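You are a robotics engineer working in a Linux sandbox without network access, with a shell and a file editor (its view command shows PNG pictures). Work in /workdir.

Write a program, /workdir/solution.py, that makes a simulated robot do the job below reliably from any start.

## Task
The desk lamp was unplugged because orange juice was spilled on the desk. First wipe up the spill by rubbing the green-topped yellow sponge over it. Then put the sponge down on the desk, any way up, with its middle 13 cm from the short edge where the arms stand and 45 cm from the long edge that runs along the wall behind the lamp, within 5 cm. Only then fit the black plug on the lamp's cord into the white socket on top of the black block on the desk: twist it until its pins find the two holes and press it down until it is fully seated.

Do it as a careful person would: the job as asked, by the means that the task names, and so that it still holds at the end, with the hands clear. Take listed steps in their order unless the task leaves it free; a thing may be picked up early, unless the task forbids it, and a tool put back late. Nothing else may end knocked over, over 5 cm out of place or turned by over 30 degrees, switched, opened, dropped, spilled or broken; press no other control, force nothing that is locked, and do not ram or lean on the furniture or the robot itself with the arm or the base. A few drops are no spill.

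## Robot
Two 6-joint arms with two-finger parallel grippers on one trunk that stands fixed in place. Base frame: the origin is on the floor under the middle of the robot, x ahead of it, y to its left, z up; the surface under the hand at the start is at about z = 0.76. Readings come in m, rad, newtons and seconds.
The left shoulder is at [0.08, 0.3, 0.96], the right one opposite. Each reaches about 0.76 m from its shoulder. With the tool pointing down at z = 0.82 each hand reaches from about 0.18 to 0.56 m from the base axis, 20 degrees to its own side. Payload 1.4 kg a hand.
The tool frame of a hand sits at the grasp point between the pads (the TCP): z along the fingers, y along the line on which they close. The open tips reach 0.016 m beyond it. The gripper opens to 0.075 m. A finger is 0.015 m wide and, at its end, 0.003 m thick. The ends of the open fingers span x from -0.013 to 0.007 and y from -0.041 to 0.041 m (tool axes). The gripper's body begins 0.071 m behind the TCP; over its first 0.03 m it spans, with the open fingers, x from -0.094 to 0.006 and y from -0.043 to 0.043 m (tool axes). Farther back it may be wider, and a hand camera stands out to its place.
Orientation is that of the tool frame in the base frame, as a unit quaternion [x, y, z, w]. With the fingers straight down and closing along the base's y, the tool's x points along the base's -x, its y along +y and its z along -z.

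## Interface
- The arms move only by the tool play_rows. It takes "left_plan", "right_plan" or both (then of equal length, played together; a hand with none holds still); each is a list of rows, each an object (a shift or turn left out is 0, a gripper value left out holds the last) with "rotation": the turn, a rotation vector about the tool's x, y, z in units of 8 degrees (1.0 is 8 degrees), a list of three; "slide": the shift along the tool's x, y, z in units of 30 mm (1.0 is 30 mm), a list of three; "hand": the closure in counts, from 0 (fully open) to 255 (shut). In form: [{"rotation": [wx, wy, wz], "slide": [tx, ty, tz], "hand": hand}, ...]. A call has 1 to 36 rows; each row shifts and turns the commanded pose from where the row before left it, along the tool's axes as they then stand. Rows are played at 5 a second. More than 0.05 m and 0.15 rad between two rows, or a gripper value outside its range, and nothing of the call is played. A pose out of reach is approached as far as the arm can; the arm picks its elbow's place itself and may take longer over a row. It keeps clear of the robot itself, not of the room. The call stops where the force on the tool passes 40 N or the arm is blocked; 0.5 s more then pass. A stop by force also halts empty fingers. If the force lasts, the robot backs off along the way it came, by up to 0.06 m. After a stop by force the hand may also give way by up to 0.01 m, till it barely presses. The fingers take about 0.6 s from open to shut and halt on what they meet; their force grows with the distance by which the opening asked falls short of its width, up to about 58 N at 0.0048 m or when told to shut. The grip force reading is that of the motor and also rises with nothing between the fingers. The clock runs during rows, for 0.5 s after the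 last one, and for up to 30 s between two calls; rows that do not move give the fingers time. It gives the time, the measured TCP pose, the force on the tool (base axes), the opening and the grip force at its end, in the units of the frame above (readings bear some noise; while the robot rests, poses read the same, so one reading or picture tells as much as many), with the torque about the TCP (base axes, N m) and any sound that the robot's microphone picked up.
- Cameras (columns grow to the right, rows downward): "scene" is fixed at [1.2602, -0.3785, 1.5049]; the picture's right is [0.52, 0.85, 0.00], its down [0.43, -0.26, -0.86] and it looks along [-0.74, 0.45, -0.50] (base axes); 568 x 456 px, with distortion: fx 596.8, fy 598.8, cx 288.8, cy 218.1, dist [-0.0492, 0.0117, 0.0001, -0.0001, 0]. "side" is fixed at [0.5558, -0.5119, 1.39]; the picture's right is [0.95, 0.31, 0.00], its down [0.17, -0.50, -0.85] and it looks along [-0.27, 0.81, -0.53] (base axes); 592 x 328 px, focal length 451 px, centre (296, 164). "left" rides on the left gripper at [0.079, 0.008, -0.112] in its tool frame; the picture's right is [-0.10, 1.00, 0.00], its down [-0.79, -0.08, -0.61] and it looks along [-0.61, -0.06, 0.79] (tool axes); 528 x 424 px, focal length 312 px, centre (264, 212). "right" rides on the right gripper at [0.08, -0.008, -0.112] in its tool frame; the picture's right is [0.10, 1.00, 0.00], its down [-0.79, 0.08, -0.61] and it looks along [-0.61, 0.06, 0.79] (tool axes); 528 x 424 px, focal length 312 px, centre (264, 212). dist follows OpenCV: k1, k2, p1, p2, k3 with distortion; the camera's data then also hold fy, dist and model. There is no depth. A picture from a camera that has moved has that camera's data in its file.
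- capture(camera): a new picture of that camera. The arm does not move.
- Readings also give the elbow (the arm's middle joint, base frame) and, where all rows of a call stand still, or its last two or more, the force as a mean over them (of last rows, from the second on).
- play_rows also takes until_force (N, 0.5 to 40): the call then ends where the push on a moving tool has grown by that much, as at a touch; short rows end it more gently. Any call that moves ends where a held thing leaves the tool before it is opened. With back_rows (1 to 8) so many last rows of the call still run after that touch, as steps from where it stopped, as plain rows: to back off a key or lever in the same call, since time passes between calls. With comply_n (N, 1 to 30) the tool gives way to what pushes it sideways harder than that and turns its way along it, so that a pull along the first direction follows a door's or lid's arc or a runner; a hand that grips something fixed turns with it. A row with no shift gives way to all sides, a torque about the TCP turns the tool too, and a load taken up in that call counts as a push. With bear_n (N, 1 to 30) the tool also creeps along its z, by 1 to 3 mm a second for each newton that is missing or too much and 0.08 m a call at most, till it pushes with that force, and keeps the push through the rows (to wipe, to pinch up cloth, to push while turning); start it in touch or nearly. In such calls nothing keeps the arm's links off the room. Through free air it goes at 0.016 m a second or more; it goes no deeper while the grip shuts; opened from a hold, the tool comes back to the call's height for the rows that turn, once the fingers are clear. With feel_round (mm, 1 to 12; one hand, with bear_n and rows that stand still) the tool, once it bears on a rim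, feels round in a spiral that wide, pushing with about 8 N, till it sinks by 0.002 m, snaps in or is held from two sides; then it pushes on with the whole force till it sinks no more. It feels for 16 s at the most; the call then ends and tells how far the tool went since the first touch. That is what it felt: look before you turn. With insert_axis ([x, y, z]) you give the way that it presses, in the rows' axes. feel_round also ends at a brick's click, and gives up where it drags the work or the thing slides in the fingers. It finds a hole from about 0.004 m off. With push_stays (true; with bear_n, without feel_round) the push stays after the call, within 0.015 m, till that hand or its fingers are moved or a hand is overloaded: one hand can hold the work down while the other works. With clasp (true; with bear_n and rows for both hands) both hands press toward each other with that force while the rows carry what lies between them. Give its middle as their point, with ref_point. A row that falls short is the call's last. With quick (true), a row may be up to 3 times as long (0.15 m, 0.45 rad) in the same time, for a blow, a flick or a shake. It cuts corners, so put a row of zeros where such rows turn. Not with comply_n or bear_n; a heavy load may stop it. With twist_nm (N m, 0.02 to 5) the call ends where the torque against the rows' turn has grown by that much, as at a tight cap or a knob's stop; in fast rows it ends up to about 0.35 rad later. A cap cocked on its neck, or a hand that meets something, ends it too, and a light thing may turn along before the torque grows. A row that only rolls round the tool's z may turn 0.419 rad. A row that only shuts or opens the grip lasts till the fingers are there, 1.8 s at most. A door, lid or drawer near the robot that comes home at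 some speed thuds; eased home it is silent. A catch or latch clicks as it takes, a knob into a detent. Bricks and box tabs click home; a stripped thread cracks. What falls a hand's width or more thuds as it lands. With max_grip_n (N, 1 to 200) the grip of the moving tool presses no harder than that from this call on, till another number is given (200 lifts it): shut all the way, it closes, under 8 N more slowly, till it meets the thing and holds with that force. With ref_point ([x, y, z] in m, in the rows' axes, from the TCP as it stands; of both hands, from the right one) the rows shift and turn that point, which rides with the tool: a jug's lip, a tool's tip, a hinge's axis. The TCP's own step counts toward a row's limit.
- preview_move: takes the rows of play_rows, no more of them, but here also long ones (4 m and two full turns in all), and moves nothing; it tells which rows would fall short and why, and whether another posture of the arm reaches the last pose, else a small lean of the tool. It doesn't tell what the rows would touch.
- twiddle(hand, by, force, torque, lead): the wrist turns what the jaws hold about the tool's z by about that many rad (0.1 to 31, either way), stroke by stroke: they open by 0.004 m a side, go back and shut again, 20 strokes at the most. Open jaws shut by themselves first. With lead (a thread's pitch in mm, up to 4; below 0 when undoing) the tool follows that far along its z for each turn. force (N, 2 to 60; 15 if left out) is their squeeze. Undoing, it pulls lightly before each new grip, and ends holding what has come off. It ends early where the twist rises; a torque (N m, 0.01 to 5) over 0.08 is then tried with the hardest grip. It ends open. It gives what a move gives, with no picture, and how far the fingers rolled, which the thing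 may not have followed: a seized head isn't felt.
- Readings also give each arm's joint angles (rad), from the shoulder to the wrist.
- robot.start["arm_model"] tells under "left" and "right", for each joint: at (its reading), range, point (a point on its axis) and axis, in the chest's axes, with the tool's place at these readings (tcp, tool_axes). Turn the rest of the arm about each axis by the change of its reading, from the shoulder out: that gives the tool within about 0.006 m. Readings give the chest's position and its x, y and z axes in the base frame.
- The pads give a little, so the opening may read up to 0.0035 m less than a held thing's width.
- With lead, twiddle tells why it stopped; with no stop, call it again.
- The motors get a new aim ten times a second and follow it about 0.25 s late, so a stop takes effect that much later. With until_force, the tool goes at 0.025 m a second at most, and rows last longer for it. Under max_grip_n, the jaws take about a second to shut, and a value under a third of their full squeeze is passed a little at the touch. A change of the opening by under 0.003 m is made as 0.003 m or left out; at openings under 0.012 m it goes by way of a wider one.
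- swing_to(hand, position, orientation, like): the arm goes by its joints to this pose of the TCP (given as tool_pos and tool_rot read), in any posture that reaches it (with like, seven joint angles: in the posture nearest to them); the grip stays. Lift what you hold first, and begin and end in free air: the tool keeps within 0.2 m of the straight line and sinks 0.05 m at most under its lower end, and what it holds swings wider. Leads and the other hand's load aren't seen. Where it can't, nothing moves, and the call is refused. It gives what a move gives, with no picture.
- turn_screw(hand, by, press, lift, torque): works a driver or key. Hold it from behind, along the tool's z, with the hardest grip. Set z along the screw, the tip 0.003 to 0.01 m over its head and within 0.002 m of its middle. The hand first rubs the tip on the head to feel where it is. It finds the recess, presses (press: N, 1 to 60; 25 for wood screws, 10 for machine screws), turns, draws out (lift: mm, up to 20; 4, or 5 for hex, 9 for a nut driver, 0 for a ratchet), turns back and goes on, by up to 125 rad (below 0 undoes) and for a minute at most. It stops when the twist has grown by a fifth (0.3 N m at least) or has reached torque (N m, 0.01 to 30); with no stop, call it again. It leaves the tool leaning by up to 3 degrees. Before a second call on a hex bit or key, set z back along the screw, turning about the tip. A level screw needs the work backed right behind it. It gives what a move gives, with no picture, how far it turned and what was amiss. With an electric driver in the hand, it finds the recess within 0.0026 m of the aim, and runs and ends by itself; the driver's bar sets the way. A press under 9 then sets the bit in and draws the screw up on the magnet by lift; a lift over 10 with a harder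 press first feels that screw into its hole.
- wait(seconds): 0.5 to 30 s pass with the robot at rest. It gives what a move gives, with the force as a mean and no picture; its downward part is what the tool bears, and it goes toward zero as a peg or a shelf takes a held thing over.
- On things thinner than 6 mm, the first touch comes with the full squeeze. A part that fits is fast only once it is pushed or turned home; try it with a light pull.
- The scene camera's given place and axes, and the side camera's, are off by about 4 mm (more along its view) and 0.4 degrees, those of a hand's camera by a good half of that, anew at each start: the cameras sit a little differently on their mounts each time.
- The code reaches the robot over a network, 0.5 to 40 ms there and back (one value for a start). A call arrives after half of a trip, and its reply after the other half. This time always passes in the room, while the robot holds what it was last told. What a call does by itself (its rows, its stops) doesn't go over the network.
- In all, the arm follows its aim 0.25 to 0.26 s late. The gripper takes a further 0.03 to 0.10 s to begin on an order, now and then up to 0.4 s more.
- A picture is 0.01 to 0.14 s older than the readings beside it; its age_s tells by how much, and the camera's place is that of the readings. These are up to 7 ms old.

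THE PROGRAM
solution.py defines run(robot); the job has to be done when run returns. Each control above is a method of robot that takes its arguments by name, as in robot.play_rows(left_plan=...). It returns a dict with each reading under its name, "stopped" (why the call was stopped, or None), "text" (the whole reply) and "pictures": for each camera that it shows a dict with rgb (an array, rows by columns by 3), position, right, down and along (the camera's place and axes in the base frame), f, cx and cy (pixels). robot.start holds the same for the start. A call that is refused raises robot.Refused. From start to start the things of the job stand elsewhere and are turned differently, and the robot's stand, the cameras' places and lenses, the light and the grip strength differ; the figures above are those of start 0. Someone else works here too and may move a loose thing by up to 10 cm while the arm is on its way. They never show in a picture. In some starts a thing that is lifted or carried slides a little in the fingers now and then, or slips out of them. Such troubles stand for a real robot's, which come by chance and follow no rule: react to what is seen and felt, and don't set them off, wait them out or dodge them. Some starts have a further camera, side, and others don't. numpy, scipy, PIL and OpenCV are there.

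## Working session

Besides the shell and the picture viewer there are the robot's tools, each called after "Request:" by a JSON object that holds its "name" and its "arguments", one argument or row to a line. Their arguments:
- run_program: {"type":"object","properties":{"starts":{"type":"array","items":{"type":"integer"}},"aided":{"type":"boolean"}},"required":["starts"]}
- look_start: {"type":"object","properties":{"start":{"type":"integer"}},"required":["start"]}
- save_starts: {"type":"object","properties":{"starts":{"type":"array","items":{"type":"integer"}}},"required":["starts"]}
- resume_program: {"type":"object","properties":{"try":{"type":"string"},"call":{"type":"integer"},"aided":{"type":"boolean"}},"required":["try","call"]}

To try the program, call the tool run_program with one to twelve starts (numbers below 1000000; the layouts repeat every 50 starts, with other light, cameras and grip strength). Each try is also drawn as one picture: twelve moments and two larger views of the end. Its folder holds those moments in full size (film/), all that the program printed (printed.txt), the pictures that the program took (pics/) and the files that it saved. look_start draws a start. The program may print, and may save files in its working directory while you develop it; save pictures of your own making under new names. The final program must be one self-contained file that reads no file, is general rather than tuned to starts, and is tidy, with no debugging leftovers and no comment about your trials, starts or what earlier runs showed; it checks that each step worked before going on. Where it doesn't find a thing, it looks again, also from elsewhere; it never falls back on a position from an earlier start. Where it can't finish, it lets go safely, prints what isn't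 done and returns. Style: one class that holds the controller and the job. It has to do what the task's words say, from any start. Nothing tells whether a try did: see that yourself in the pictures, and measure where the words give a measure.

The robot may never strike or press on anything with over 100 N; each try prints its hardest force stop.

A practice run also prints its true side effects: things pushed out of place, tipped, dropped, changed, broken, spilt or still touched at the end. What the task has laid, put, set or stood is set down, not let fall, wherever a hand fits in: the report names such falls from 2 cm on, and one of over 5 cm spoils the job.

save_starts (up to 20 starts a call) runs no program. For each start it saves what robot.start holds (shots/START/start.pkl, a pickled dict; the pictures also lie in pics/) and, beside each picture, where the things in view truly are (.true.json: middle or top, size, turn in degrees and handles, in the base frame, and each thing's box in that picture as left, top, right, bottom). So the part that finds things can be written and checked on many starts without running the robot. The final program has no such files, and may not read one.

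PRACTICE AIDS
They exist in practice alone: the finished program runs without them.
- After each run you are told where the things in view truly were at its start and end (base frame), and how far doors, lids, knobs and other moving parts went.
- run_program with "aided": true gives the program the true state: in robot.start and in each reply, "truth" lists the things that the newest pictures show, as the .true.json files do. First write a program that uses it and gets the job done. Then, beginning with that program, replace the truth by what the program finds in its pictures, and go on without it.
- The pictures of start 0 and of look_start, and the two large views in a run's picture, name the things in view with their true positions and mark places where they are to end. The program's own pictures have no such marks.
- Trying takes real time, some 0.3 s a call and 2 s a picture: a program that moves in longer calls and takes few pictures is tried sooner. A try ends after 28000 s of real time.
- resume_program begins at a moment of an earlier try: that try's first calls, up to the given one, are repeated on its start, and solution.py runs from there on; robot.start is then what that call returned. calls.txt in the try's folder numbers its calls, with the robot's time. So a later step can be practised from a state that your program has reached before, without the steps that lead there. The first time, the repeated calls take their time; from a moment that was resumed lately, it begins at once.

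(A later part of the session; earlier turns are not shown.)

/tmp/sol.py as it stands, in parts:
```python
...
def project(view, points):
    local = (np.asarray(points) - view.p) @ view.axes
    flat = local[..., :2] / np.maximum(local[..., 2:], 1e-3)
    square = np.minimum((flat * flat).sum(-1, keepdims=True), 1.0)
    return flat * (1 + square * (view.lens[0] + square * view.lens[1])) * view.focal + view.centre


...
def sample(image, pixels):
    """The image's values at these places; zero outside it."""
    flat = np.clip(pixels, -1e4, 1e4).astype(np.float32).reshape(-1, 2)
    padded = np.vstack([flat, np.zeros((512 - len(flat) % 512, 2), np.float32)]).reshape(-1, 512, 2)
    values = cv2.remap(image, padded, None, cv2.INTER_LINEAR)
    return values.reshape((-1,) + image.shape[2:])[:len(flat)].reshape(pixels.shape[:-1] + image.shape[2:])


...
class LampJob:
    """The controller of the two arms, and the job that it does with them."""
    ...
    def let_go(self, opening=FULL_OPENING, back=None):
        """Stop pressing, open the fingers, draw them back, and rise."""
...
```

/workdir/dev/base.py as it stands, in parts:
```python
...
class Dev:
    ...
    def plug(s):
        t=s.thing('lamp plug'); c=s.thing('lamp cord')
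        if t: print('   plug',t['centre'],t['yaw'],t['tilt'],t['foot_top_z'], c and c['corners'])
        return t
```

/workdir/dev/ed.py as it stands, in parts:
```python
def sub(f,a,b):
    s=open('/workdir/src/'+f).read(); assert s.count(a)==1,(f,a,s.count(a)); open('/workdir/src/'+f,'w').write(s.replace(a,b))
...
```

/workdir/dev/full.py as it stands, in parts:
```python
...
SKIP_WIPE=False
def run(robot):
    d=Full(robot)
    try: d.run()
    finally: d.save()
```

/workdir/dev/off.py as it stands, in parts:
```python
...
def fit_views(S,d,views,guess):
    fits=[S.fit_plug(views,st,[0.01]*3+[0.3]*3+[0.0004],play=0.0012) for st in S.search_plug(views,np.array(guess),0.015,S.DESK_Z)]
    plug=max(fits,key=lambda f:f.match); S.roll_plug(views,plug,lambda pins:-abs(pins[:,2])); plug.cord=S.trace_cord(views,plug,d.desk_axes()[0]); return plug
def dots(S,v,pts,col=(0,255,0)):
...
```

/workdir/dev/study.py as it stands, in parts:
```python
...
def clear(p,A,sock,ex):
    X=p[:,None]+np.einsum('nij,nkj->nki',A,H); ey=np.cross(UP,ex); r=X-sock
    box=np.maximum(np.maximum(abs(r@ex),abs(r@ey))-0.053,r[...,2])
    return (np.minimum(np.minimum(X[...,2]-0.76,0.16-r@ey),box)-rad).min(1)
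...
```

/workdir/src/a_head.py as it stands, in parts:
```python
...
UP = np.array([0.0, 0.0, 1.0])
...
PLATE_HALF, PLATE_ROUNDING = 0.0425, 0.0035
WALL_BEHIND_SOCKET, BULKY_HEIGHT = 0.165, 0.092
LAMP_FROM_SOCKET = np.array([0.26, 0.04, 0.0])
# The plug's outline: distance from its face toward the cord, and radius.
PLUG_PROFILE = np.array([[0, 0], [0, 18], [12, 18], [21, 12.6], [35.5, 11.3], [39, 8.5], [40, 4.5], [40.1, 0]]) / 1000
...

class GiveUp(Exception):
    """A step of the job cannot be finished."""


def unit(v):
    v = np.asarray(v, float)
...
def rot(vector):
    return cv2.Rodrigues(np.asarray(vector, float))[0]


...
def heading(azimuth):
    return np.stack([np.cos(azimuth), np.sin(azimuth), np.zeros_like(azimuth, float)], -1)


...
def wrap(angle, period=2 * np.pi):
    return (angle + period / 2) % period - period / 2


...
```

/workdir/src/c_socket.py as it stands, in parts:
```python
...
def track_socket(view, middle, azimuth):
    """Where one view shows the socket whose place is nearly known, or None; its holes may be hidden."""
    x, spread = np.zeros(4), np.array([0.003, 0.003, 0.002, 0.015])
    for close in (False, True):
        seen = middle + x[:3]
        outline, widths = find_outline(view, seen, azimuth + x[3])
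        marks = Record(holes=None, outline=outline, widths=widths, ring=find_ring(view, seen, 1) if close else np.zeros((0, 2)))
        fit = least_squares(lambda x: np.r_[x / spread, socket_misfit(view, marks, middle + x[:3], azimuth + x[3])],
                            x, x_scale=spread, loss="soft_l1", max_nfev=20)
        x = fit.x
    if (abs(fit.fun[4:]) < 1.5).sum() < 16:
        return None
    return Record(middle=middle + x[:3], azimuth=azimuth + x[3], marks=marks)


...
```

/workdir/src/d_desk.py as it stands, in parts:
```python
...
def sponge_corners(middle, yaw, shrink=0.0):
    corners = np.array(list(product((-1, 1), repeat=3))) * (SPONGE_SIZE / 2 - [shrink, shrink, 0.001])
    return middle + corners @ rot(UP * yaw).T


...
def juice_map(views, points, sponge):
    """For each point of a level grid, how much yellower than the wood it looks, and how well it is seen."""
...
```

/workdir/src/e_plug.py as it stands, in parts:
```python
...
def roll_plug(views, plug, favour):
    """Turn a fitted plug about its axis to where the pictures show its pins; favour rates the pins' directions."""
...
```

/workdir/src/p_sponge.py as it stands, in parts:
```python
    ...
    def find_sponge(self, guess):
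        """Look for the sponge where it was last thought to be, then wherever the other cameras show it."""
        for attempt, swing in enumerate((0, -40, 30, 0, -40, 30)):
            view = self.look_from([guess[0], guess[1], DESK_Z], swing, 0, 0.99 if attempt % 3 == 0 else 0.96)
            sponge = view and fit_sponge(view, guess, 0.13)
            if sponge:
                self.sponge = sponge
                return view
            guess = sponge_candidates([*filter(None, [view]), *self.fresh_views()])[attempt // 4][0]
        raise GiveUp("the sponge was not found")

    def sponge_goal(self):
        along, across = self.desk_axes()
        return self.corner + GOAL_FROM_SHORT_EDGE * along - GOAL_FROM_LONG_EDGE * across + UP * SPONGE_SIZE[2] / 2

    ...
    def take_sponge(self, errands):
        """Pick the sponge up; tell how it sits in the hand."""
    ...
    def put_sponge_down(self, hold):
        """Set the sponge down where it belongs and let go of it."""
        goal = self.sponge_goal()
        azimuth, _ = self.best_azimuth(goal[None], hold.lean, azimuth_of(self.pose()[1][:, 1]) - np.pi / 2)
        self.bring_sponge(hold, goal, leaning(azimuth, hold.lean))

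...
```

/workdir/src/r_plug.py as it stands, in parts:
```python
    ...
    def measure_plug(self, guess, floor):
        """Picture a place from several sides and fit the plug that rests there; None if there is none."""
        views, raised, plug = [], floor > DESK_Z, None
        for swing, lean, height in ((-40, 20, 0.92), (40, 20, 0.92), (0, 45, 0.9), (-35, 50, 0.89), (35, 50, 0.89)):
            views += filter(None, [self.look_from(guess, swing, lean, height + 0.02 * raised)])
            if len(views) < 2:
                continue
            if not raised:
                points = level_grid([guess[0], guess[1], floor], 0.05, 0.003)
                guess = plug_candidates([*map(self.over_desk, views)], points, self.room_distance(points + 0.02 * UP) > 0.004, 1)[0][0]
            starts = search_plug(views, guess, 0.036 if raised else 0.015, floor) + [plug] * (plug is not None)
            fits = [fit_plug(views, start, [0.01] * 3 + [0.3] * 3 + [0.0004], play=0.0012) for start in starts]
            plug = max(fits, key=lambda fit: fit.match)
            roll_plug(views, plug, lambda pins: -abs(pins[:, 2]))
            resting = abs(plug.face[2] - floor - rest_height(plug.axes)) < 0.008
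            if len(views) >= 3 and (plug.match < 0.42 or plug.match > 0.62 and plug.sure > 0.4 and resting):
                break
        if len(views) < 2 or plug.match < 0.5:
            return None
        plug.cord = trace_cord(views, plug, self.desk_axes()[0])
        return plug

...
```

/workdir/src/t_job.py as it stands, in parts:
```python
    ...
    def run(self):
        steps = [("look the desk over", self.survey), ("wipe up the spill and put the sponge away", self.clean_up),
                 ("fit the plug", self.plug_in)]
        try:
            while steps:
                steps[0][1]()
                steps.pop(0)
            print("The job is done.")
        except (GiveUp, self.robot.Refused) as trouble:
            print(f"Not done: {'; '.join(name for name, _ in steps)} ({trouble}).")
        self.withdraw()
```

```bash
cd /workdir && cp -r src /tmp/src_bak9 && cat src/d_desk.py src/o_room.py
```

```text
# ------------------------------------------------------ desk, sponge and spill

def lemon(rgb):
    """How much more green a colour has than the desk's wood; the juice has some, the sponge much."""
    return WOOD_CHROMA.mean() - chroma(rgb).mean(-1)


def woodiness(rgb):
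    red, blue = np.moveaxis(chroma(rgb), -1, 0)
    return ramp(red - blue, 0.35, 0.5) * ramp(red, 0.1, 0.2) * ramp(blue, -0.1, -0.2) * ramp(rgb[..., 0], 35, 65)


def bulky_things(views, points):
    """The cells of a grid on the desk that things wider than a hand cover, the sponge aside."""
    free, weight = gather(views, points, lambda rgb: np.maximum(woodiness(rgb), greenness(rgb)))
    covered = (free < 0.45 * weight).astype(np.uint8)
    return cv2.morphologyEx(covered, cv2.MORPH_OPEN, np.ones((11, 11))) > 0


def box_distance(points, middle, yaw, half):
    beyond = abs((points - middle) @ rot(UP * yaw)) - half
    return np.linalg.norm(np.maximum(beyond, 0), axis=-1) + np.minimum(beyond.max(-1), 0)


def edge_distance(views, origin, outward, along, reach):
    """How far from the origin the desk's top ends in one direction, or None; `along` spans the edge."""
    depths = np.arange(*reach, 0.002)
    points = origin + depths[:, None, None] * outward + along
    total, weight = np.zeros((2, len(depths)))
    for view in views:
        rgb, seen = seen_at(view, points)
        level = np.log(rgb + 10)
        step = abs(np.roll(level, 3, 0) + np.roll(level, 2, 0) - np.roll(level, -2, 0) - np.roll(level, -3, 0)).mean(-1)
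        wood = woodiness(np.roll(rgb, 5, 0))
        seen &= np.roll(seen, 5, 0) & np.roll(seen, -3, 0)
        count = seen.sum(1)
        sharp = maximum_filter1d(((2 * ramp(step, 0.08, 0.4) - 1) * wood * seen).sum(1) / np.maximum(count, 1), 5)
        total += sharp * np.minimum(count, 25)
        weight += np.minimum(count, 25)
    score = gaussian_filter1d(total / (weight + 15), 2)[5:-5]
    crests = np.nonzero((score == maximum_filter1d(score, 21)) & (score > max(0.2, 0.6 * score.max())))[0]
    return depths[5 + crests[0]] if len(crests) else None


def sponge_corners(middle, yaw, shrink=0.0):
    corners = np.array(list(product((-1, 1), repeat=3))) * (SPONGE_SIZE / 2 - [shrink, shrink, 0.001])
    return middle + corners @ rot(UP * yaw).T


def fit_sponge(view, guess, span):
    """The middle and the long axis' azimuth of the sponge that lies near a guess, or None."""
    cell, z = 0.001, DESK_Z + SPONGE_SIZE[2] / 2
    points = level_grid([guess[0], guess[1], z], span + 0.08, cell)
    rgb, seen = seen_at(view, points)
    mask = (((blur(lemon(rgb), 1.0) > 0.27) | (blur(greenness(rgb), 1.0) > 0.3)) & seen).astype(np.uint8)
    mask = cv2.morphologyEx(cv2.morphologyEx(mask, cv2.MORPH_CLOSE, np.ones((9, 9))), cv2.MORPH_OPEN, np.ones((9, 9)))
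    count, labels, stats, _ = cv2.connectedComponentsWithStats(mask)
    if count < 2 or stats[1:, 4].max() * cell ** 2 < 0.002:
        return None
    cells = np.nonzero(labels == 1 + stats[1:, 4].argmax())
    directions = heading(np.linspace(0, 2 * np.pi, 72, endpoint=False))
    reach = points[cells] @ directions.T
    judged = seen & ((blur(rgb.max(-1), 1.0) > 25) | (mask > 0))
    inside = cv2.erode(judged.astype(np.uint8), np.ones((9, 9)), borderValue=0)[cells][reach.argmax(0)] > 0
    if inside.sum() < 30:
        return None

    def misfit(x):
        corners = on_plane(view, project(view, sponge_corners([x[0], x[1], z], x[2], SPONGE_ROUNDING)), z)
        return (((corners @ directions.T).max(0) + SPONGE_ROUNDING + x[3] - reach.max(0)) / 0.001)[inside]

    fit = min((least_squares(misfit, [*points[cells].mean(0)[:2], yaw, 0.0], x_scale=[0.01, 0.01, 0.2, 0.01], loss="soft_l1")
               for yaw in np.arange(4) * np.pi / 4), key=lambda fit: fit.cost)
    if abs(fit.fun).mean() > 2.5 or abs(fit.x[3]) > 0.006:
        return None
    return Record(middle=np.r_[fit.x[:2], z], yaw=fit.x[2])


def juice_map(views, points, sponge):
    """For each point of a level grid, how much yellower than the wood it looks, and how well it is seen."""
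    total, weight = np.zeros((2,) + points.shape[:2], np.float32)
    for view in views:
        rgb, seen = seen_at(view, points)
        tint = blur(lemon(rgb), 1.0)
        other = (abs(blur(chroma(rgb), 1.0) - WOOD_CHROMA).max(-1) > 0.38) | (tint > 0.24) | (rgb[..., 1] < 45)
        if sponge is not None:
            outline = np.zeros(view.clear.shape, np.float32)
            corners = project(view, sponge_corners(sponge.middle, sponge.yaw, -0.005))
            cv2.fillConvexPoly(outline, cv2.convexHull(np.rint(corners).astype(np.int32)), 1.0)
            other |= sample(outline, project(view, points)) > 0
        good = (cv2.erode((seen & ~other).astype(np.uint8), np.ones((3, 3))) > 0) & (rgb.max(-1) < 253)
        if good.sum() > 500:
            light = np.log(rgb[..., 1] + 3)
            tint += 0.12 * np.clip(light - np.median(light[good]), -0.4, 0.3)
            total += np.clip(tint - np.median(tint[good]), -0.05, 0.15) * good
            weight += good
    return total / np.maximum(weight, 1), weight


def find_juice(views, points, allowed, sponge, least):
    """The points of a level grid that the largest puddle covers; none if it has less than this area."""
    cell = np.linalg.norm(points[0, 1] - points[0, 0])
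    tint, _ = juice_map(views, points, sponge)
    mask = cv2.morphologyEx(((tint > 0.06) & allowed).astype(np.uint8), cv2.MORPH_OPEN, np.ones((3, 3)))
    count, labels, stats, _ = cv2.connectedComponentsWithStats(mask)
    if count < 2 or stats[1:, 4].max() * cell ** 2 < least:
        return np.zeros((0, 3))
    return points[labels == 1 + stats[1:, 4].argmax()]


def find_drops(views, points, allowed, least):
    """The points at which all views show a patch that stands out by this much; the grid's rows run along the wood's grain."""
    contrast = np.ones(points.shape[:2], np.float32)
    for view in views:
        rgb, seen = seen_at(view, points)
        level = blur(np.log(rgb + 10) @ [0.0, 1.0, -0.55], 0.7)
        rise = level - np.maximum(median_filter(level, (25, 1)), median_filter(level, (1, 25)))
        contrast = np.minimum(contrast, cv2.dilate(rise, np.ones((2, 2))) * cv2.erode(seen.astype(np.uint8), np.ones((5, 5))))
    return points[(cv2.morphologyEx(contrast, cv2.MORPH_OPEN, np.ones((3, 3))) > least) & allowed]

    # -------------------------------------------------------------------- room

    def desk_axes(self):
        """Along the desk away from the arms, and across it toward the wall."""
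        return heading(self.desk_azimuth), heading(self.desk_azimuth + np.pi / 2)

    def fixed_views(self):
        return [view for name, view in self.first_views.items() if name not in SIDES]

    def fresh_views(self):
        """New pictures from the fixed cameras."""
        return [Record(**{**vars(view), "rgb": make_view(self.robot.capture(camera=name)["pictures"][name], self.gains[name]).rgb})
                for name, view in self.first_views.items() if name not in SIDES]

    def align_cameras(self):
        """Shift the fixed cameras so that they show the socket where the hand has found it."""
        for view in self.fixed_views():
            view.p = view.p - plate_offset(view, self.socket, self.desk_azimuth)

    def find_corner(self):
        """Measure where the desk's short edge meets the long edge by the wall."""
        along, across = self.desk_axes()
        origin = np.r_[self.socket[:2], DESK_Z]
        beside = np.r_[np.linspace(-0.28, -0.09, 35), np.linspace(0.11, 0.22, 25)]
        for target in (origin - 0.3 * along - 0.3 * across, origin - 0.3 * along, origin - 0.15 * along):
            self.look_from(target, 0, 0, 0.99)
            views = self.views + self.fixed_views()
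            long = edge_distance(views, origin, across, np.outer(beside, along), (0.04, 0.3))
            short = edge_distance(views, origin, -along, np.outer(np.linspace(-0.5, 0.03, 60), across), (0.1, 0.6))
            if long and short:
                self.corner = origin + long * across - short * along
                return
        raise GiveUp("the desk's edges were not found")

    def map_desk(self):
        """Keep how far each place on the desk is from bulky things other than the socket and the sponge."""
        along, across = self.desk_axes()
        points = level_grid(self.corner + 0.35 * (along - across) + 0.005 * UP, 0.35, 0.005, self.desk_azimuth)
        bulky = bulky_things(self.views + self.fixed_views(), points) & (self.block_distance(points) > 0.05)
        bulky &= box_distance(points, self.sponge.middle, self.sponge.yaw, SPONGE_SIZE / 2) > 0.04
        self.bulky = 0.005 * cv2.distanceTransform((~bulky).astype(np.uint8), cv2.DIST_L2, 3)

    def block_distance(self, points):
        rise = (SOCKET_Z - DESK_Z) * UP
        return np.minimum(box_distance(points, self.socket - rise, self.desk_azimuth, rise + [PLATE_HALF, PLATE_HALF, 0]),
                          box_distance(points, self.socket - 1.16 * rise, self.desk_azimuth, rise + [BLOCK_HALF, BLOCK_HALF, 0]))

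    def room_distance(self, points, sponge=True):
        """How far points are from the wall and from what stands on the desk, the plug aside."""
        along, across = self.desk_axes()
        cells = np.clip(np.rint(np.stack([(points - self.corner) @ along, (points - self.corner) @ across + 0.7]) / 0.005), 0, 140)
        beside = self.bulky[tuple(cells.astype(int))]
        distances = [np.hypot(beside, np.maximum(points[..., 2] - DESK_Z - BULKY_HEIGHT, 0)), self.block_distance(points),
                     WALL_BEHIND_SOCKET - (points - self.socket) @ across]
        if sponge:
            distances.append(box_distance(points, self.sponge.middle, self.sponge.yaw, SPONGE_SIZE / 2))
        return np.min(distances, 0)

    @staticmethod
    def hand_balls(p, axes, opening, load):
        """The centres and radii of balls that cover the fingers, what they hold, and the hand at these poses."""
        finger = FINGER_BALLS + [0.0, opening / 2, 0.0, 0.0]
        balls = np.vstack([finger, finger * [1, -1, 1, 1]] + [load] * (load is not None) + [HAND_BALLS])
        return np.asarray(p)[..., None, :] + balls[:, :3] @ np.swapaxes(axes, -1, -2), balls[:, 3]

    def clearance(self, p, axes, opening, sponge=True, plug=False, load=None):
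        """How far the hand stays from the room; its fingers may come down to the desk."""
        centres, radii = self.hand_balls(p, axes, opening, load)
        distance = self.room_distance(centres, sponge)
        above = centres[..., 2] - DESK_Z + 0.008 * (np.arange(len(radii)) < 2 * len(FINGER_BALLS))
        if plug and self.plug is not None:
            distance = np.minimum(distance, box_distance(centres, np.r_[middle_of(self.plug)[:2], DESK_Z], 0.0, [0.025, 0.025, 0.09]))
        return np.minimum((np.minimum(distance, above) - radii).min(-1), self.wall_room(p, axes))
```

```bash
cd /workdir && sed -n 1,301p src/e_plug.py
```

```text
# ------------------------------------------------------------------------ plug
# A plug's pose is the middle of its face and its axes: x through the pins, z toward the cord.

def behind_plug(points, eye, both_ways=False):
    """Whether the plug's body lies on the line of sight to points; all in the plug's frame."""
    depths = np.arange(-0.048, 0.049 if both_ways else 0.0, 0.002)
    probes = points[..., None, :] + depths[:, None] * unit(points - eye)[..., None, :]
    radius = np.interp(probes[..., 2], *PLUG_PROFILE[1:].T, left=0.0, right=0.0)
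    return (np.hypot(probes[..., 0], probes[..., 1]) < radius).any(-1)


def plug_contour(view, face, axes):
    """Points on the outline of the plug's body as a view shows it, and their outward normals."""
    eye = (view.p - face) @ axes
    edges = np.diff(PLUG_PROFILE, axis=0)
    facets = unit(edges[:, ::-1] * [-1, 1])
    around = heading(np.arange(48) * np.pi / 24 + azimuth_of(eye))
    rims = PLUG_PROFILE[1:-1, :1, None] * UP + PLUG_PROFILE[1:-1, 1:, None] * around
    slopes = facets[:, :1, None] * UP + facets[:, 1:, None] * around
    below, above = (slopes[:-1] * (rims - eye)).sum(-1), (slopes[1:] * (rims - eye)).sum(-1)
    on = below * above < 0
    on[3:, 1::2] = False
    points, normals = [rims[on]], [unit(slopes[:-1] * abs(above)[..., None] + slopes[1:] * abs(below)[..., None])[on]]
    s = np.arange(0.0015, 0.039, 0.0024)
    radius, facet = np.interp(s, *PLUG_PROFILE[1:].T), facets[np.searchsorted(PLUG_PROFILE[:, 0], s) - 1]
    cosine = (radius + facet[:, 0] / facet[:, 1] * (s - eye[2])) / max(np.hypot(*eye[:2]), 1e-6)
    for sign in (-1, 1):
        outward = heading(azimuth_of(eye) + sign * np.arccos(np.clip(cosine, -1, 1)))
        points.append((s[:, None] * UP + radius[:, None] * outward)[abs(cosine) < 1])
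        normals.append((facet[:, :1] * UP + facet[:, 1:] * outward)[abs(cosine) < 1])
    points, normals = np.vstack(points), np.vstack(normals)
    keep = ~behind_plug(points + 0.0008 * normals, eye, True)
    return face + points[keep] @ axes.T, normals[keep] @ axes.T


def glow(view):
    """A picture in which the plug is darker than the wood, its shadow and the socket's plate."""
    if not hasattr(view, "glow"):
        red, blue = view.rgb[..., 0], view.rgb[..., 2]
        view.glow = np.sqrt(blur(np.maximum(1.7 * red - 0.9 * blue, 0), 0.6) + 6)
    return view.glow


def rest_height(axes):
    """How high the face of a plug that rests on the desk in this attitude is above it."""
    up = axes[2]
    body = PLUG_PROFILE[:, 1] * np.hypot(up[0], up[1]) - PLUG_PROFILE[:, 0] * up[2]
    return max(body.max(), (PIN_LENGTH - PIN_RADIUS) * up[2] + PIN_RADIUS + PIN_OFFSET * abs(up[0]) * (up[2] < 0.95))


def plug_candidates(views, points, allowed, count):
    """Where on a level grid a dark thing of the plug's size may be, best first."""
    cell = np.linalg.norm(points[0, 1] - points[0, 0])
    best = np.full(allowed.shape, -1.0)
    for height in (0.018, 0.034):
        dark, weight = gather(views, points + height * UP, lambda rgb: (1 - woodiness(rgb)) * ramp(rgb[..., 1], 150, 110))
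        wood, _ = gather(views, points + height * UP, woodiness)
        best = np.maximum(best, mean_within(dark, weight, 0, 0.012 / cell, 0.3)
                          + 0.5 * mean_within(wood, weight, 0.03 / cell, 0.04 / cell, 0.5) - 0.5)
    return [(points[at] + 0.026 * UP, value) for at, value in peaks(np.where(allowed, best, -1.0), count, 10)]


def search_plug(views, guess, span, floor):
    """The likeliest poses in which the plug rests at this height near a guess."""
    shifts = level_grid(np.zeros(3), span, 0.003).reshape(-1, 3)
    attitudes = [(0.0, 0.0)] + [(tilt, azimuth) for tilt in np.radians([12, 30, 48, 62, 76, 90, 104])
                                for azimuth in np.arange(0, 2 * np.pi, np.pi / (4 if tilt < 0.3 else 10))]
    found = []
    for tilt, azimuth in attitudes:
        axes = rot(UP * azimuth) @ rot([tilt, 0.0, 0.0])
        face = np.r_[(guess - PLUG_MIDDLE * axes[:, 2])[:2], floor + rest_height(axes)]
        score = np.zeros(len(shifts))
        for view in views:
            points, normals = (part[::2] for part in plug_contour(view, face, axes))
            moved = (project(view, face + shifts) - project(view, face))[:, None]
            inner, outer = project(view, points - 0.0025 * normals) + moved, project(view, points + 0.0025 * normals) + moved
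            rise = np.clip(sample(glow(view), outer) - sample(glow(view), inner), -3.0, 4.0)
            rise = np.maximum(rise, -0.6 * rise * lit_before_dark(view, inner, outer))
            score += ((rise - 3.0 * sample(wood_of(view), inner)) * sample(view.clear, outer)).mean(1)
        found.append(Record(score=score.max(), face=face + shifts[score.argmax()], axes=axes, swell=0.0))
    return sorted(found, key=lambda plug: -plug.score)[:5]


def wood_of(view):
    if not hasattr(view, "wood"):
        view.wood = woodiness(blur(view.rgb, 0.6))
    return view.wood


def lit_before_dark(view, inner, outer):
    """Whether a part of the plug catches the light and has something darker behind it."""
    return ramp(sample(glow(view), inner) - sample(glow(view), outer), 0.3, 1.0) * (1 - sample(wood_of(view), inner))


def pin_contour(view, face, axes):
    """Points on the outlines of the pins as a view shows them, and their outward normals."""
    eye = (view.p - face) @ axes
    ends = np.array([[sign * PIN_OFFSET, 0.0, PIN_RADIUS - PIN_LENGTH] for sign in (-1, 1)])[:, None]
    across = unit(np.cross(UP, ends - eye))
    angles = np.radians(np.r_[[-90] * 6, -60:61:20, [90] * 6])[:, None]
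    rises = np.r_[np.linspace(0.014, 0, 6), np.zeros(7), np.linspace(0, 0.014, 6)][:, None]
    normals = (np.sin(angles) * across + np.cos(angles) * unit(np.cross(across, ends - eye))).reshape(-1, 3)
    points = (ends + rises * UP).reshape(-1, 3) + PIN_RADIUS * normals
    keep = ~behind_plug(points + 0.0012 * UP, eye, True)
    return face + points[keep] @ axes.T, normals[keep] @ axes.T


def edge_offsets(view, points, normals, reach, shiny=False):
    """How far outward the picture's edge lies from each point of an outline, and how clear it is."""
    step = 0.0002
    offsets = np.arange(-round(reach / step) - 4, round(reach / step) + 5) * step
    pixels = project(view, points[:, None] + offsets[:, None] * normals[:, None])
    width = np.linalg.norm(points[0] - view.p) / view.focal[0]
    level = np.sqrt(sample(view.rgb, pixels) @ PIN_CONTRASTS + 30) if shiny else sample(glow(view), pixels)
    rise = gaussian_filter1d(level, (0.8 if shiny else 0.6) * width / step, axis=1, order=1) * width / step
    if shiny:
        rise = np.linalg.norm(rise, axis=-1)
    else:
        rise = np.maximum(rise, -0.7 * rise * lit_before_dark(view, pixels[:, 0], pixels[:, -1])[:, None])
    at = (np.minimum(rise, 1.5 + 0.2 * (rise - 1.5)) * np.exp(-0.5 * (offsets / reach) ** 2))[:, 4:-4].argmax(1) + 4
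    each = np.arange(len(points))
    for _ in range(3):
        at = np.clip(at + np.sign(rise[each, at + 1] - rise[each, at - 1]).astype(int), 1, len(offsets) - 2)
    clear = ramp(rise[each, at], 0.15, 0.6) * (sample(view.clear, pixels).min(1) > 0.5) * (abs(offsets[at]) <= reach)
    return offsets[at], clear


def fit_plug(views, start, spread, reaches=(0.004, 0.003, 0.002, 0.0015, 0.0012), play=0.0, expected=None, pins=False):
    """Draw the plug's outline onto the pictures' edges.

    The spread tells how far its middle, its attitude and the swell of its outline may be from what
    is expected; the play, how far each view may be off on its own.
    """
    expected = expected or start
    spread = np.r_[spread, [max(play, 1e-6)] * 3 * len(views)]
    middle, axes, swell, shifts = middle_of(start), start.axes, start.swell, np.zeros((len(views), 3))
    for reach in reaches:
        rows, offsets, weights = [], [], []
        for (k, view), shiny in product(enumerate(views), (False, True)[:1 + (pins and reach < 0.0025)]):
            face = middle - PLUG_MIDDLE * axes[:, 2] + shifts[k]
            points, normals = (pin_contour if shiny else plug_contour)(view, face, axes)
            if len(points):
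                offset, clear = edge_offsets(view, points + (not shiny) * swell * normals, normals, reach, shiny)
                row = np.zeros((len(points), len(spread)))
                row[:, :3] = row[:, 7 + 3 * k:10 + 3 * k] = normals
                row[:, 3:6], row[:, 6] = np.cross(points - middle, normals), not shiny
                rows.append(row), offsets.append(offset), weights.append(clear)
        rows, offsets, weights = np.vstack(rows), np.concatenate(offsets), np.concatenate(weights)
        off = np.r_[middle - middle_of(expected), rotvec(axes @ expected.axes.T), swell - expected.swell, shifts.ravel()]
        change = np.zeros(len(spread))
        for _ in range(4):
            trust = weights / (1 + ((offsets - rows @ change) / (0.35 * reach)) ** 2) ** 2 / 0.0006 ** 2
            change = np.linalg.solve(rows.T * trust @ rows + np.diag(spread ** -2.0), rows.T * trust @ offsets - off / spread ** 2)
        middle, axes, swell = middle + change[:3], rot(change[3:6]) @ axes, swell + change[6]
        shifts = shifts + change[7:].reshape(-1, 3)
    face, misses = middle - PLUG_MIDDLE * axes[:, 2], offsets - rows @ change
    return Record(face=face, axes=axes, swell=swell, faces=face + shifts, match=(weights * (abs(misses) < 0.0007)).mean(),
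                  score=(weights * np.exp(-0.5 * (misses / 0.0003) ** 2)).sum() - 0.5 * (((off + change) / spread) ** 2).sum())


def middle_of(plug):
    return plug.face + PLUG_MIDDLE * plug.axes[:, 2]


def tips_of(plug):
    return plug.face - PIN_LENGTH * plug.axes[:, 2]


def moved_plug(plug, shift, turn=(0.0, 0.0, 0.0)):
    """The plug, shifted and turned about its middle."""
    middle, spin = middle_of(plug), rot(turn)
    moved = {name: middle + shift + (getattr(plug, name) - middle) @ spin.T for name in ("face", "cord") if hasattr(plug, name)}
    return Record(**{**vars(plug), **moved, "axes": spin @ plug.axes})


def fit_held_plug(views, hold, rolls):
    """The plug's pose in the tool's frame, where it may have slid and turned between the pads."""
    views = [Record(**{**vars(view), "p": (view.p - view.tool[0]) @ view.tool[1], "axes": view.tool[1].T @ view.axes})
             for view in views]
    spread = [0.003, 0.002, 0.003, 0.15, 0.15, 0.15, 0.0002]
    starts = [moved_plug(hold, [x, 0.0, z], [0.0, tilt, 0.0])
              for x, z, tilt in product((0.0, -0.007, 0.007), (0.0, -0.007, 0.007), (0.0, -0.3, 0.3))]
    body = max((fit_plug(views, start, spread, expected=hold) for start in starts), key=lambda fit: fit.score)
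    fits = []
    for roll in rolls:
        start, expected = (moved_plug(plug, 0.0, roll * plug.axes[:, 2]) for plug in (body, hold))
        fits.append(fit_plug(views, start, spread, (0.002, 0.0015, 0.001, 0.001), expected=expected, pins=True))
    return max(zip(fits, rolls), key=lambda pair: pair[0].score - min(15.0 * abs(pair[1]), 7.0))[0]


def mask_plug(view, face, axes):
    """Mark the part of a picture that the plug covers."""
    covered = np.zeros(view.clear.shape, np.uint8)
    pins = pin_contour(view, face, axes)[0]
    sides = (pins - face) @ axes[:, 0] > 0
    for outline in (plug_contour(view, face, axes)[0], pins[sides], pins[~sides]):
        if len(outline):
            cv2.fillConvexPoly(covered, cv2.convexHull(np.rint(project(view, outline)).astype(np.int32)), 1)
    return Record(**{**vars(view), "clear": view.clear * (1 - cv2.dilate(covered, np.ones((7, 7), np.uint8)))})


def pin_evidence(view, face, axes, rolls):
    """For each roll of the plug about its axis: the sum of the edge strength along its pins, and how much of them shows."""
    eye = (view.p - face) @ axes
    middles = (PIN_OFFSET * heading(np.stack([rolls, rolls + np.pi], 1))[:, :, None]
               - np.linspace(0.002, PIN_LENGTH - 0.002, 11)[:, None] * UP)
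    across = unit(np.cross(UP, middles - eye))
    pixels = project(view, face + (middles[..., None, :] + PIN_RADIUS * np.array([-1.6, -0.45, 0.45, 1.6])[:, None]
                                   * across[..., None, :]) @ axes.T)
    level = np.sqrt(sample(view.rgb, pixels) + 6)
    sides = np.linalg.norm(level[..., [0, 3], :] - level[..., [1, 2], :], axis=-1)
    shown = ~behind_plug(middles + 0.0015 * UP, eye, True) & (sample(view.clear, pixels).min(-1) > 0.5)
    return (np.minimum(sides.min(-1) + 0.3 * sides.max(-1), 4.0) * shown).sum((1, 2)), shown.sum((1, 2))


def roll_plug(views, plug, favour):
    """Turn a fitted plug about its axis to where the pictures show its pins; favour rates the pins' directions."""
    rolls = np.radians(np.arange(0, 180, 2))
    total, shown = np.sum([pin_evidence(view, face, plug.axes, rolls) for view, face in zip(views, plug.faces)], 0)
    score = gaussian_filter1d(total / (shown + 10), 1.5, mode="wrap") + favour(heading(rolls) @ plug.axes.T)
    best = rolls[score.argmax()]
    plug.axes, plug.rolls = plug.axes @ rot(UP * best), np.roll(score, -score.argmax())
    plug.sure = score.max() - score[abs(wrap(rolls - best, np.pi)) > 0.45].max()
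    return plug


def cord_evidence(view, points, ways):
    """How much a view shows of a dark grey cord that passes these points in these directions."""
    across = unit(np.cross(ways, points - view.p))
    pixels = project(view, points + np.array([-0.005, -0.0014, 0.0014, 0.005])[:, None, None, None] * across)
    level = np.sqrt(sample(view.rgb, pixels) * 170 / max(np.percentile(view.rgb[::8, ::8, 0], 85), 60) + 6)
    sides = np.minimum(np.linalg.norm(level[[0, 3]] - level[[1, 2]], axis=-1), 3.0)
    inner = level[1:3].mean(0)
    unlike = np.maximum(sample(wood_of(view), pixels[1:3]).mean(0), ramp(inner.max(-1) + 1.5 * np.ptp(inner, axis=-1), 10.0, 14.0))
    return (0.7 * sides.min(0) + 0.3 * sides.max(0) - 0.7 - 3.0 * unlike) * sample(view.clear, pixels).min(0)


def trace_cord(views, plug, onward):
    """Follow the first stretch of the cord from the plug's back, as points; in the end it runs onward and down."""
    step, turns = 0.007, np.arange(8) * np.pi / 4
    bends = np.vstack([[0.0, 0.0]] + [size * heading(turns + 2 * size)[:, :2] for size in (0.17, 0.4, 0.7)])
    paths = (plug.face + (PLUG_PROFILE[-1, 0] + 0.003) * plug.axes[:, 2])[None, None]
    ways, scores = plug.axes[None, :, 2], np.zeros(1)
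    for count in range(18):
        first = unit(np.cross(ways, [0.36, 0.48, 0.8]))
        ways = unit(ways[:, None] + bends[:, :1] * first[:, None] + bends[:, 1:] * np.cross(ways, first)[:, None])
        ends = paths[:, None, -1] + step * ways
        scores = (scores[:, None] - (2.0 + 0.3 * count + 30.0 * (count < 2)) * (bends ** 2).sum(1) - 20.0 * (ends[..., 2] < DESK_Z)
                  + 0.4 * (count > 2) * np.minimum(ways @ onward, 0.0) - 1.5 * (count > 5) * np.maximum(ways[..., 2], 0)
                  + sum(cord_evidence(view, ends + face - plug.face, ways) for view, face in zip(views, plug.faces)))
        order = np.argsort(-scores.ravel())
        order = order[np.sort(np.unique(np.rint(ends.reshape(-1, 3)[order] / 0.0015), axis=0, return_index=True)[1])[:800]]
        paths = np.concatenate([paths[order // len(bends)], ends.reshape(-1, 1, 3)[order]], 1)
        ways, scores = ways.reshape(-1, 3)[order], scores.ravel()[order]
    return paths[0, :15]


def measure_gap(view, socket, azimuth):
    """The plug that a view shows upright on the socket, with the gap under its face; None if there is none."""
    axes = rot(UP * azimuth)
    seen = track_socket(mask_plug(mask_plug(view, socket, axes), socket + PIN_LENGTH * UP, axes), socket, azimuth)
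    starts = [Record(face=(seen.middle if seen else socket) + gap * UP, axes=axes, swell=-0.0003) for gap in np.arange(0, 0.021, 0.004)]
    plug = max((fit_plug([view], start, [0.0005, 0.0005, 0.01, 0.03, 0.03, 0.01, 0.0002]) for start in starts), key=lambda fit: fit.score)
    plug.gap = plug.face[2] - starts[0].face[2]
    return plug if plug.match > 0.3 else None


def plug_grasps(neck_leans, ring_leans, step):
    """Tool poses in the plug's frame that take it by the neck or by the wide ring, from all round."""
    turn, lean, neck = np.array([(turn, lean, neck) for neck, leans in ((1, neck_leans), (0, ring_leans))
                                 for lean in leans for turn in range(0, 360, step)], float).T
    turn, lean, neck = np.radians(turn), np.radians(lean), neck > 0
    axes = leaning(turn, lean)
    height = np.where(neck, 0.0215 + 0.01 * np.cos(lean) + 0.008 * np.sin(lean), 0.008)
    return Record(p=height[:, None] * UP - axes @ PINCH_POINT, axes=axes, lean=lean, neck=neck, deep=neck & (lean < 1.28),
                  width=np.where(neck, 0.024, 0.036), opening=np.where(neck, 0.042, 0.052))


def as_grasps(hold, grasp):
    """A measured hold as a list of one grasp."""
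    return pick(Record(**{**vars(grasp), "p": -hold.face @ hold.axes, "axes": hold.axes.T}), np.newaxis)


def all_round(*grasps):
    """Lists of one grasp each, turned about the plug's axis in even steps, as one list."""
    turns = np.tile([rot(UP * turn) for turn in np.radians(range(0, 360, 5))], (len(grasps), 1, 1))
    joined = {name: np.concatenate([getattr(grasp, name) for grasp in grasps]).repeat(72, 0) for name in vars(grasps[0])}
    return Record(**{**joined, "p": (turns @ joined["p"][..., None])[..., 0], "axes": turns @ joined["axes"]})


def pick(record, index):
    return Record(**{name: np.asarray(values)[index] for name, values in vars(record).items()})


def tool_at(face, axes, grasp):
    """Where the tool is when it holds a plug that has this pose."""
    return face + grasp.p @ axes.T, axes @ grasp.axes
```

```bash
cd /workdir && python3 - <<'E'
import sys,glob,re; sys.path.insert(0,'dev')
from ed import *
sub('a_head.py','''class GiveUp(Exception):
    """A step of the job cannot be finished."""


''','')
sub('t_job.py','except (GiveUp, self.robot.Refused)','except (RuntimeError, ValueError, self.robot.Refused)')
for f in glob.glob('src/*.py'):
    t=open(f).read(); open(f,'w').write(t.replace('GiveUp','RuntimeError'))
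sub('e_plug.py','    plug.axes, plug.rolls = plug.axes @ rot(UP * best), np.roll(score, -score.argmax())\n','    plug.axes = plug.axes @ rot(UP * best)\n')
sub('e_plug.py','''score[abs(wrap(rolls - best, np.pi)) > 0.45].max()
    return plug
''','''score[abs(wrap(rolls - best, np.pi)) > 0.45].max()
''')
sub('e_plug.py','''def roll_plug(views, plug, favour):
    """Turn a fitted plug about its axis to where the pictures show its pins; favour rates the pins' directions."""''','''def roll_plug(views, plug):
    """Turn a resting plug about its axis to where the pictures show its pins, which tend to lie level."""''')
sub('e_plug.py','+ favour(heading(rolls) @ plug.axes.T)','- abs(heading(rolls) @ plug.axes[2])')
sub('r_plug.py','roll_plug(views, plug, lambda pins: -abs(pins[:, 2]))','roll_plug(views, plug)')
sub('d_desk.py','how much yellower than the wood it looks, and how well it is seen.','how much yellower than the wood it looks.')
sub('d_desk.py','    return total / np.maximum(weight, 1), weight\n','    return total / np.maximum(weight, 1)\n')
sub('d_desk.py','''    tint, _ = juice_map(views, points, sponge)
''','''    tint = juice_map(views, points, sponge)
''')
sub('d_desk.py','''        if sponge is not None:
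            outline = np.zeros(view.clear.shape, np.float32)
            corners = project(view, sponge_corners(sponge.middle, sponge.yaw, -0.005))
            cv2.fillConvexPoly(outline, cv2.convexHull(np.rint(corners).astype(np.int32)), 1.0)
            other |= sample(outline, project(view, points)) > 0
''','''        outline = np.zeros(view.clear.shape, np.float32)
        corners = project(view, sponge_corners(sponge.middle, sponge.yaw, -0.005))
        cv2.fillConvexPoly(outline, cv2.convexHull(np.rint(corners).astype(np.int32)), 1.0)
        other |= sample(outline, project(view, points)) > 0
''')
sub('c_socket.py','return Record(middle=middle + x[:3], azimuth=azimuth + x[3], marks=marks)','return Record(middle=middle + x[:3])')
sub('e_plug.py','''                rows.append(row), offsets.append(offset), weights.append(clear)
''','''                rows.append(row)
                offsets.append(offset)
                weights.append(clear)
''')
sub('a_head.py','''WALL_BEHIND_SOCKET, BULKY_HEIGHT = 0.165, 0.092
LAMP_FROM_SOCKET = np.array([0.26, 0.04, 0.0])
''','''# The desk as furnished: the room that the hand has, and where the lamp's cord is anchored (desk axes).
WALL_BEHIND_SOCKET, BULKY_HEIGHT = 0.165, 0.092
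LAMP_FROM_SOCKET = np.array([0.26, 0.04, 0.0])
''')
open('src/p_sponge.py','a').write('''
    def check_sponge(self):
        """See that the sponge still lies in its place, and put it back if it does not."""
        for _ in range(4):
            self.find_sponge(self.sponge.middle)
            if np.linalg.norm(self.sponge.middle - self.sponge_goal()) < 0.045:
                return
            self.put_sponge_down(self.take_sponge([self.sponge_goal()]))
            self.let_go(back=0.04 * UP)
        raise RuntimeError("the sponge is not in its place")
''')
sub('t_job.py','''("fit the plug", self.plug_in)]''','''("fit the plug", self.plug_in), ("check the sponge's place", self.check_sponge)]''')
sub('p_sponge.py','''                self.sponge = sponge
                return view
''','''                self.sponge = sponge
                return
''')
open('src/z_run.py','w').write('\n\ndef run(robot):\n    LampJob(robot).run()\n')
E
sed -i 's/S.roll_plug(views,plug,lambda pins:-abs(pins\[:,2\]))/S.roll_plug(views,plug)/' dev/off.py
cat src/*.py > /tmp/final.py; python3 - <<'E'
import ast,re,collections
t=open('/tmp/final.py').read(); T=ast.parse(t)
names=collections.Counter(re.findall(r'\w+',t))
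for n in ast.walk(T):
    if isinstance(n,ast.FunctionDef):
        if names[n.name]<2: print('unused fn',n.name)
        st={x.id for x in ast.walk(n) if isinstance(x,ast.Name) and isinstance(x.ctx,ast.Store)}|{a.arg for a in n.args.args}
        ld={x.id for x in ast.walk(n) if isinstance(x,ast.Name) and isinstance(x.ctx,ast.Load)}
        if st-ld-{'_','self'}: print(n.name,st-ld-{'_','self'})
for k,v in names.items():
    if k.isupper() and v<2 and len(k)>2: print('const',k)
L=t.split('\n'); print(len(L),[sum(len(l)>w for l in L) for w in (120,130,140)])
for i,l in enumerate(L):
    if len(l)>130: print(i+1,l)
print(re.findall(r'\n\n\n\n',t), [l for l in L if l.rstrip()!=l])
E
python3 -m pyflakes /tmp/final.py 2>&1 | head
```

```text
unused fn __init__
look_for_juice {'across'}
const INTER_LINEAR
const INTER_CUBIC
const DIST_L2
1967 [63, 25, 1]
690             change = np.linalg.solve(rows.T * trust @ rows + np.diag(spread ** -2.0), rows.T * trust @ offsets - off / spread ** 2)
770     unlike = np.maximum(sample(wood_of(view), pixels[1:3]).mean(0), ramp(inner.max(-1) + 1.5 * np.ptp(inner, axis=-1), 10.0, 14.0))
784         scores = (scores[:, None] - (2.0 + 0.3 * count + 30.0 * (count < 2)) * (bends ** 2).sum(1) - 20.0 * (ends[..., 2] < DESK_Z)
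798     starts = [Record(face=(seen.middle if seen else socket) + gap * UP, axes=axes, swell=-0.0003) for gap in np.arange(0, 0.021, 0.004)]
799     plug = max((fit_plug([view], start, [0.0005, 0.0005, 0.01, 0.03, 0.03, 0.01, 0.0002]) for start in starts), key=lambda fit: fit.score)
1164         return WALL_BEHIND_SOCKET - WRIST_RADIUS - (p - axes @ WRIST_TO_TCP - self.socket) @ heading(self.desk_azimuth + np.pi / 2)
1248         return [Record(**{**vars(view), "rgb": make_view(self.robot.capture(camera=name)["pictures"][name], self.gains[name]).rgb})
1287         cells = np.clip(np.rint(np.stack([(points - self.corner) @ along, (points - self.corner) @ across + 0.7]) / 0.005), 0, 140)
1308             distance = np.minimum(distance, box_distance(centres, np.r_[middle_of(self.plug)[:2], DESK_Z], 0.0, [0.025, 0.025, 0.09]))
1348             plans.append((min(*merits, 1.0) + 0.2 * min(merits[0], 1.0) - 0.15 * abs(lean - 0.45) - 8 * shift, flip, lean, offset))
1359             self.travel(self.sponge.middle + plan.offset + 0.02 * UP - 0.05 * axes[:, 2], axes, opening=FULL_OPENING, within=0.005)
1418             beside_plug = self.plug is None or box_distance(middle_of(self.plug), place, azimuth, SPONGE_SIZE * [0.5, 0.5, 9]) > 0.025
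1419             if beside_plug and self.room_distance(rim, sponge=False).min() > 0.006 and self.margin(place - axes @ hold.middle, axes) > 0.05:
1442         return np.vstack([juice, find_drops(close, points, allowed & (self.room_distance(points) > 0.035), 0.025 + 0.015 * wipes)])
1503         room = np.minimum(self.clearance(p, axes, 0.036) + 0.006 * ~grasps.deep, self.wall_room(p + self.way_off(axes), axes) + 0.006)
1508         """The attitudes in which the plug can be set into the holes, each with its cost: upright is best, a slight tilt reaches farther."""
1535         swings = [swing for swing in 0.12 * np.array([0, -1, -2, -3, 1, 2, 3, 4, 5]) if wrap(run + swing - self.desk_azimuth) > 0.02]
1541         """For each grasp, how well the hand gets to it by letting the plug turn in loose fingers, and where the plug stands for that.
1571                 repeats = sum(np.exp(-np.square(np.r_[(place.face - old.face) / 0.06, rotvec(place.axes @ old.axes.T) / 0.7]).sum())
1615                 guess = plug_candidates([*map(self.over_desk, views)], points, self.room_distance(points + 0.02 * UP) > 0.004, 1)[0][0]
1782         socket = view.p[2] > SOCKET_Z + 0.03 and track_socket(mask_plug(view, self.plug.face, self.plug.axes), self.socket, self.desk_azimuth)
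1789         return self.follow([self.bearing((p + (axes - turned) @ point, turned), point, -force * UP) for turned in turns], 0.015, 0.05)
1843         """Measure how the plug sits in the hand, and regrip it while that gives a better hold for the socket; None if it is lost."""
1900                 Record(**vars(put_plug(stood_up(self.plug), spot, 0.0)), merit=-0.8) for spot, _, _ in self.cord_spots(plug, [0.0])[1]]
1933         sockets = sorted((place for place, _ in socket_candidates(views)), key=lambda place: np.linalg.norm(place - sponge) > 0.45)
[] []
python3.13: No module named pyflakes
```

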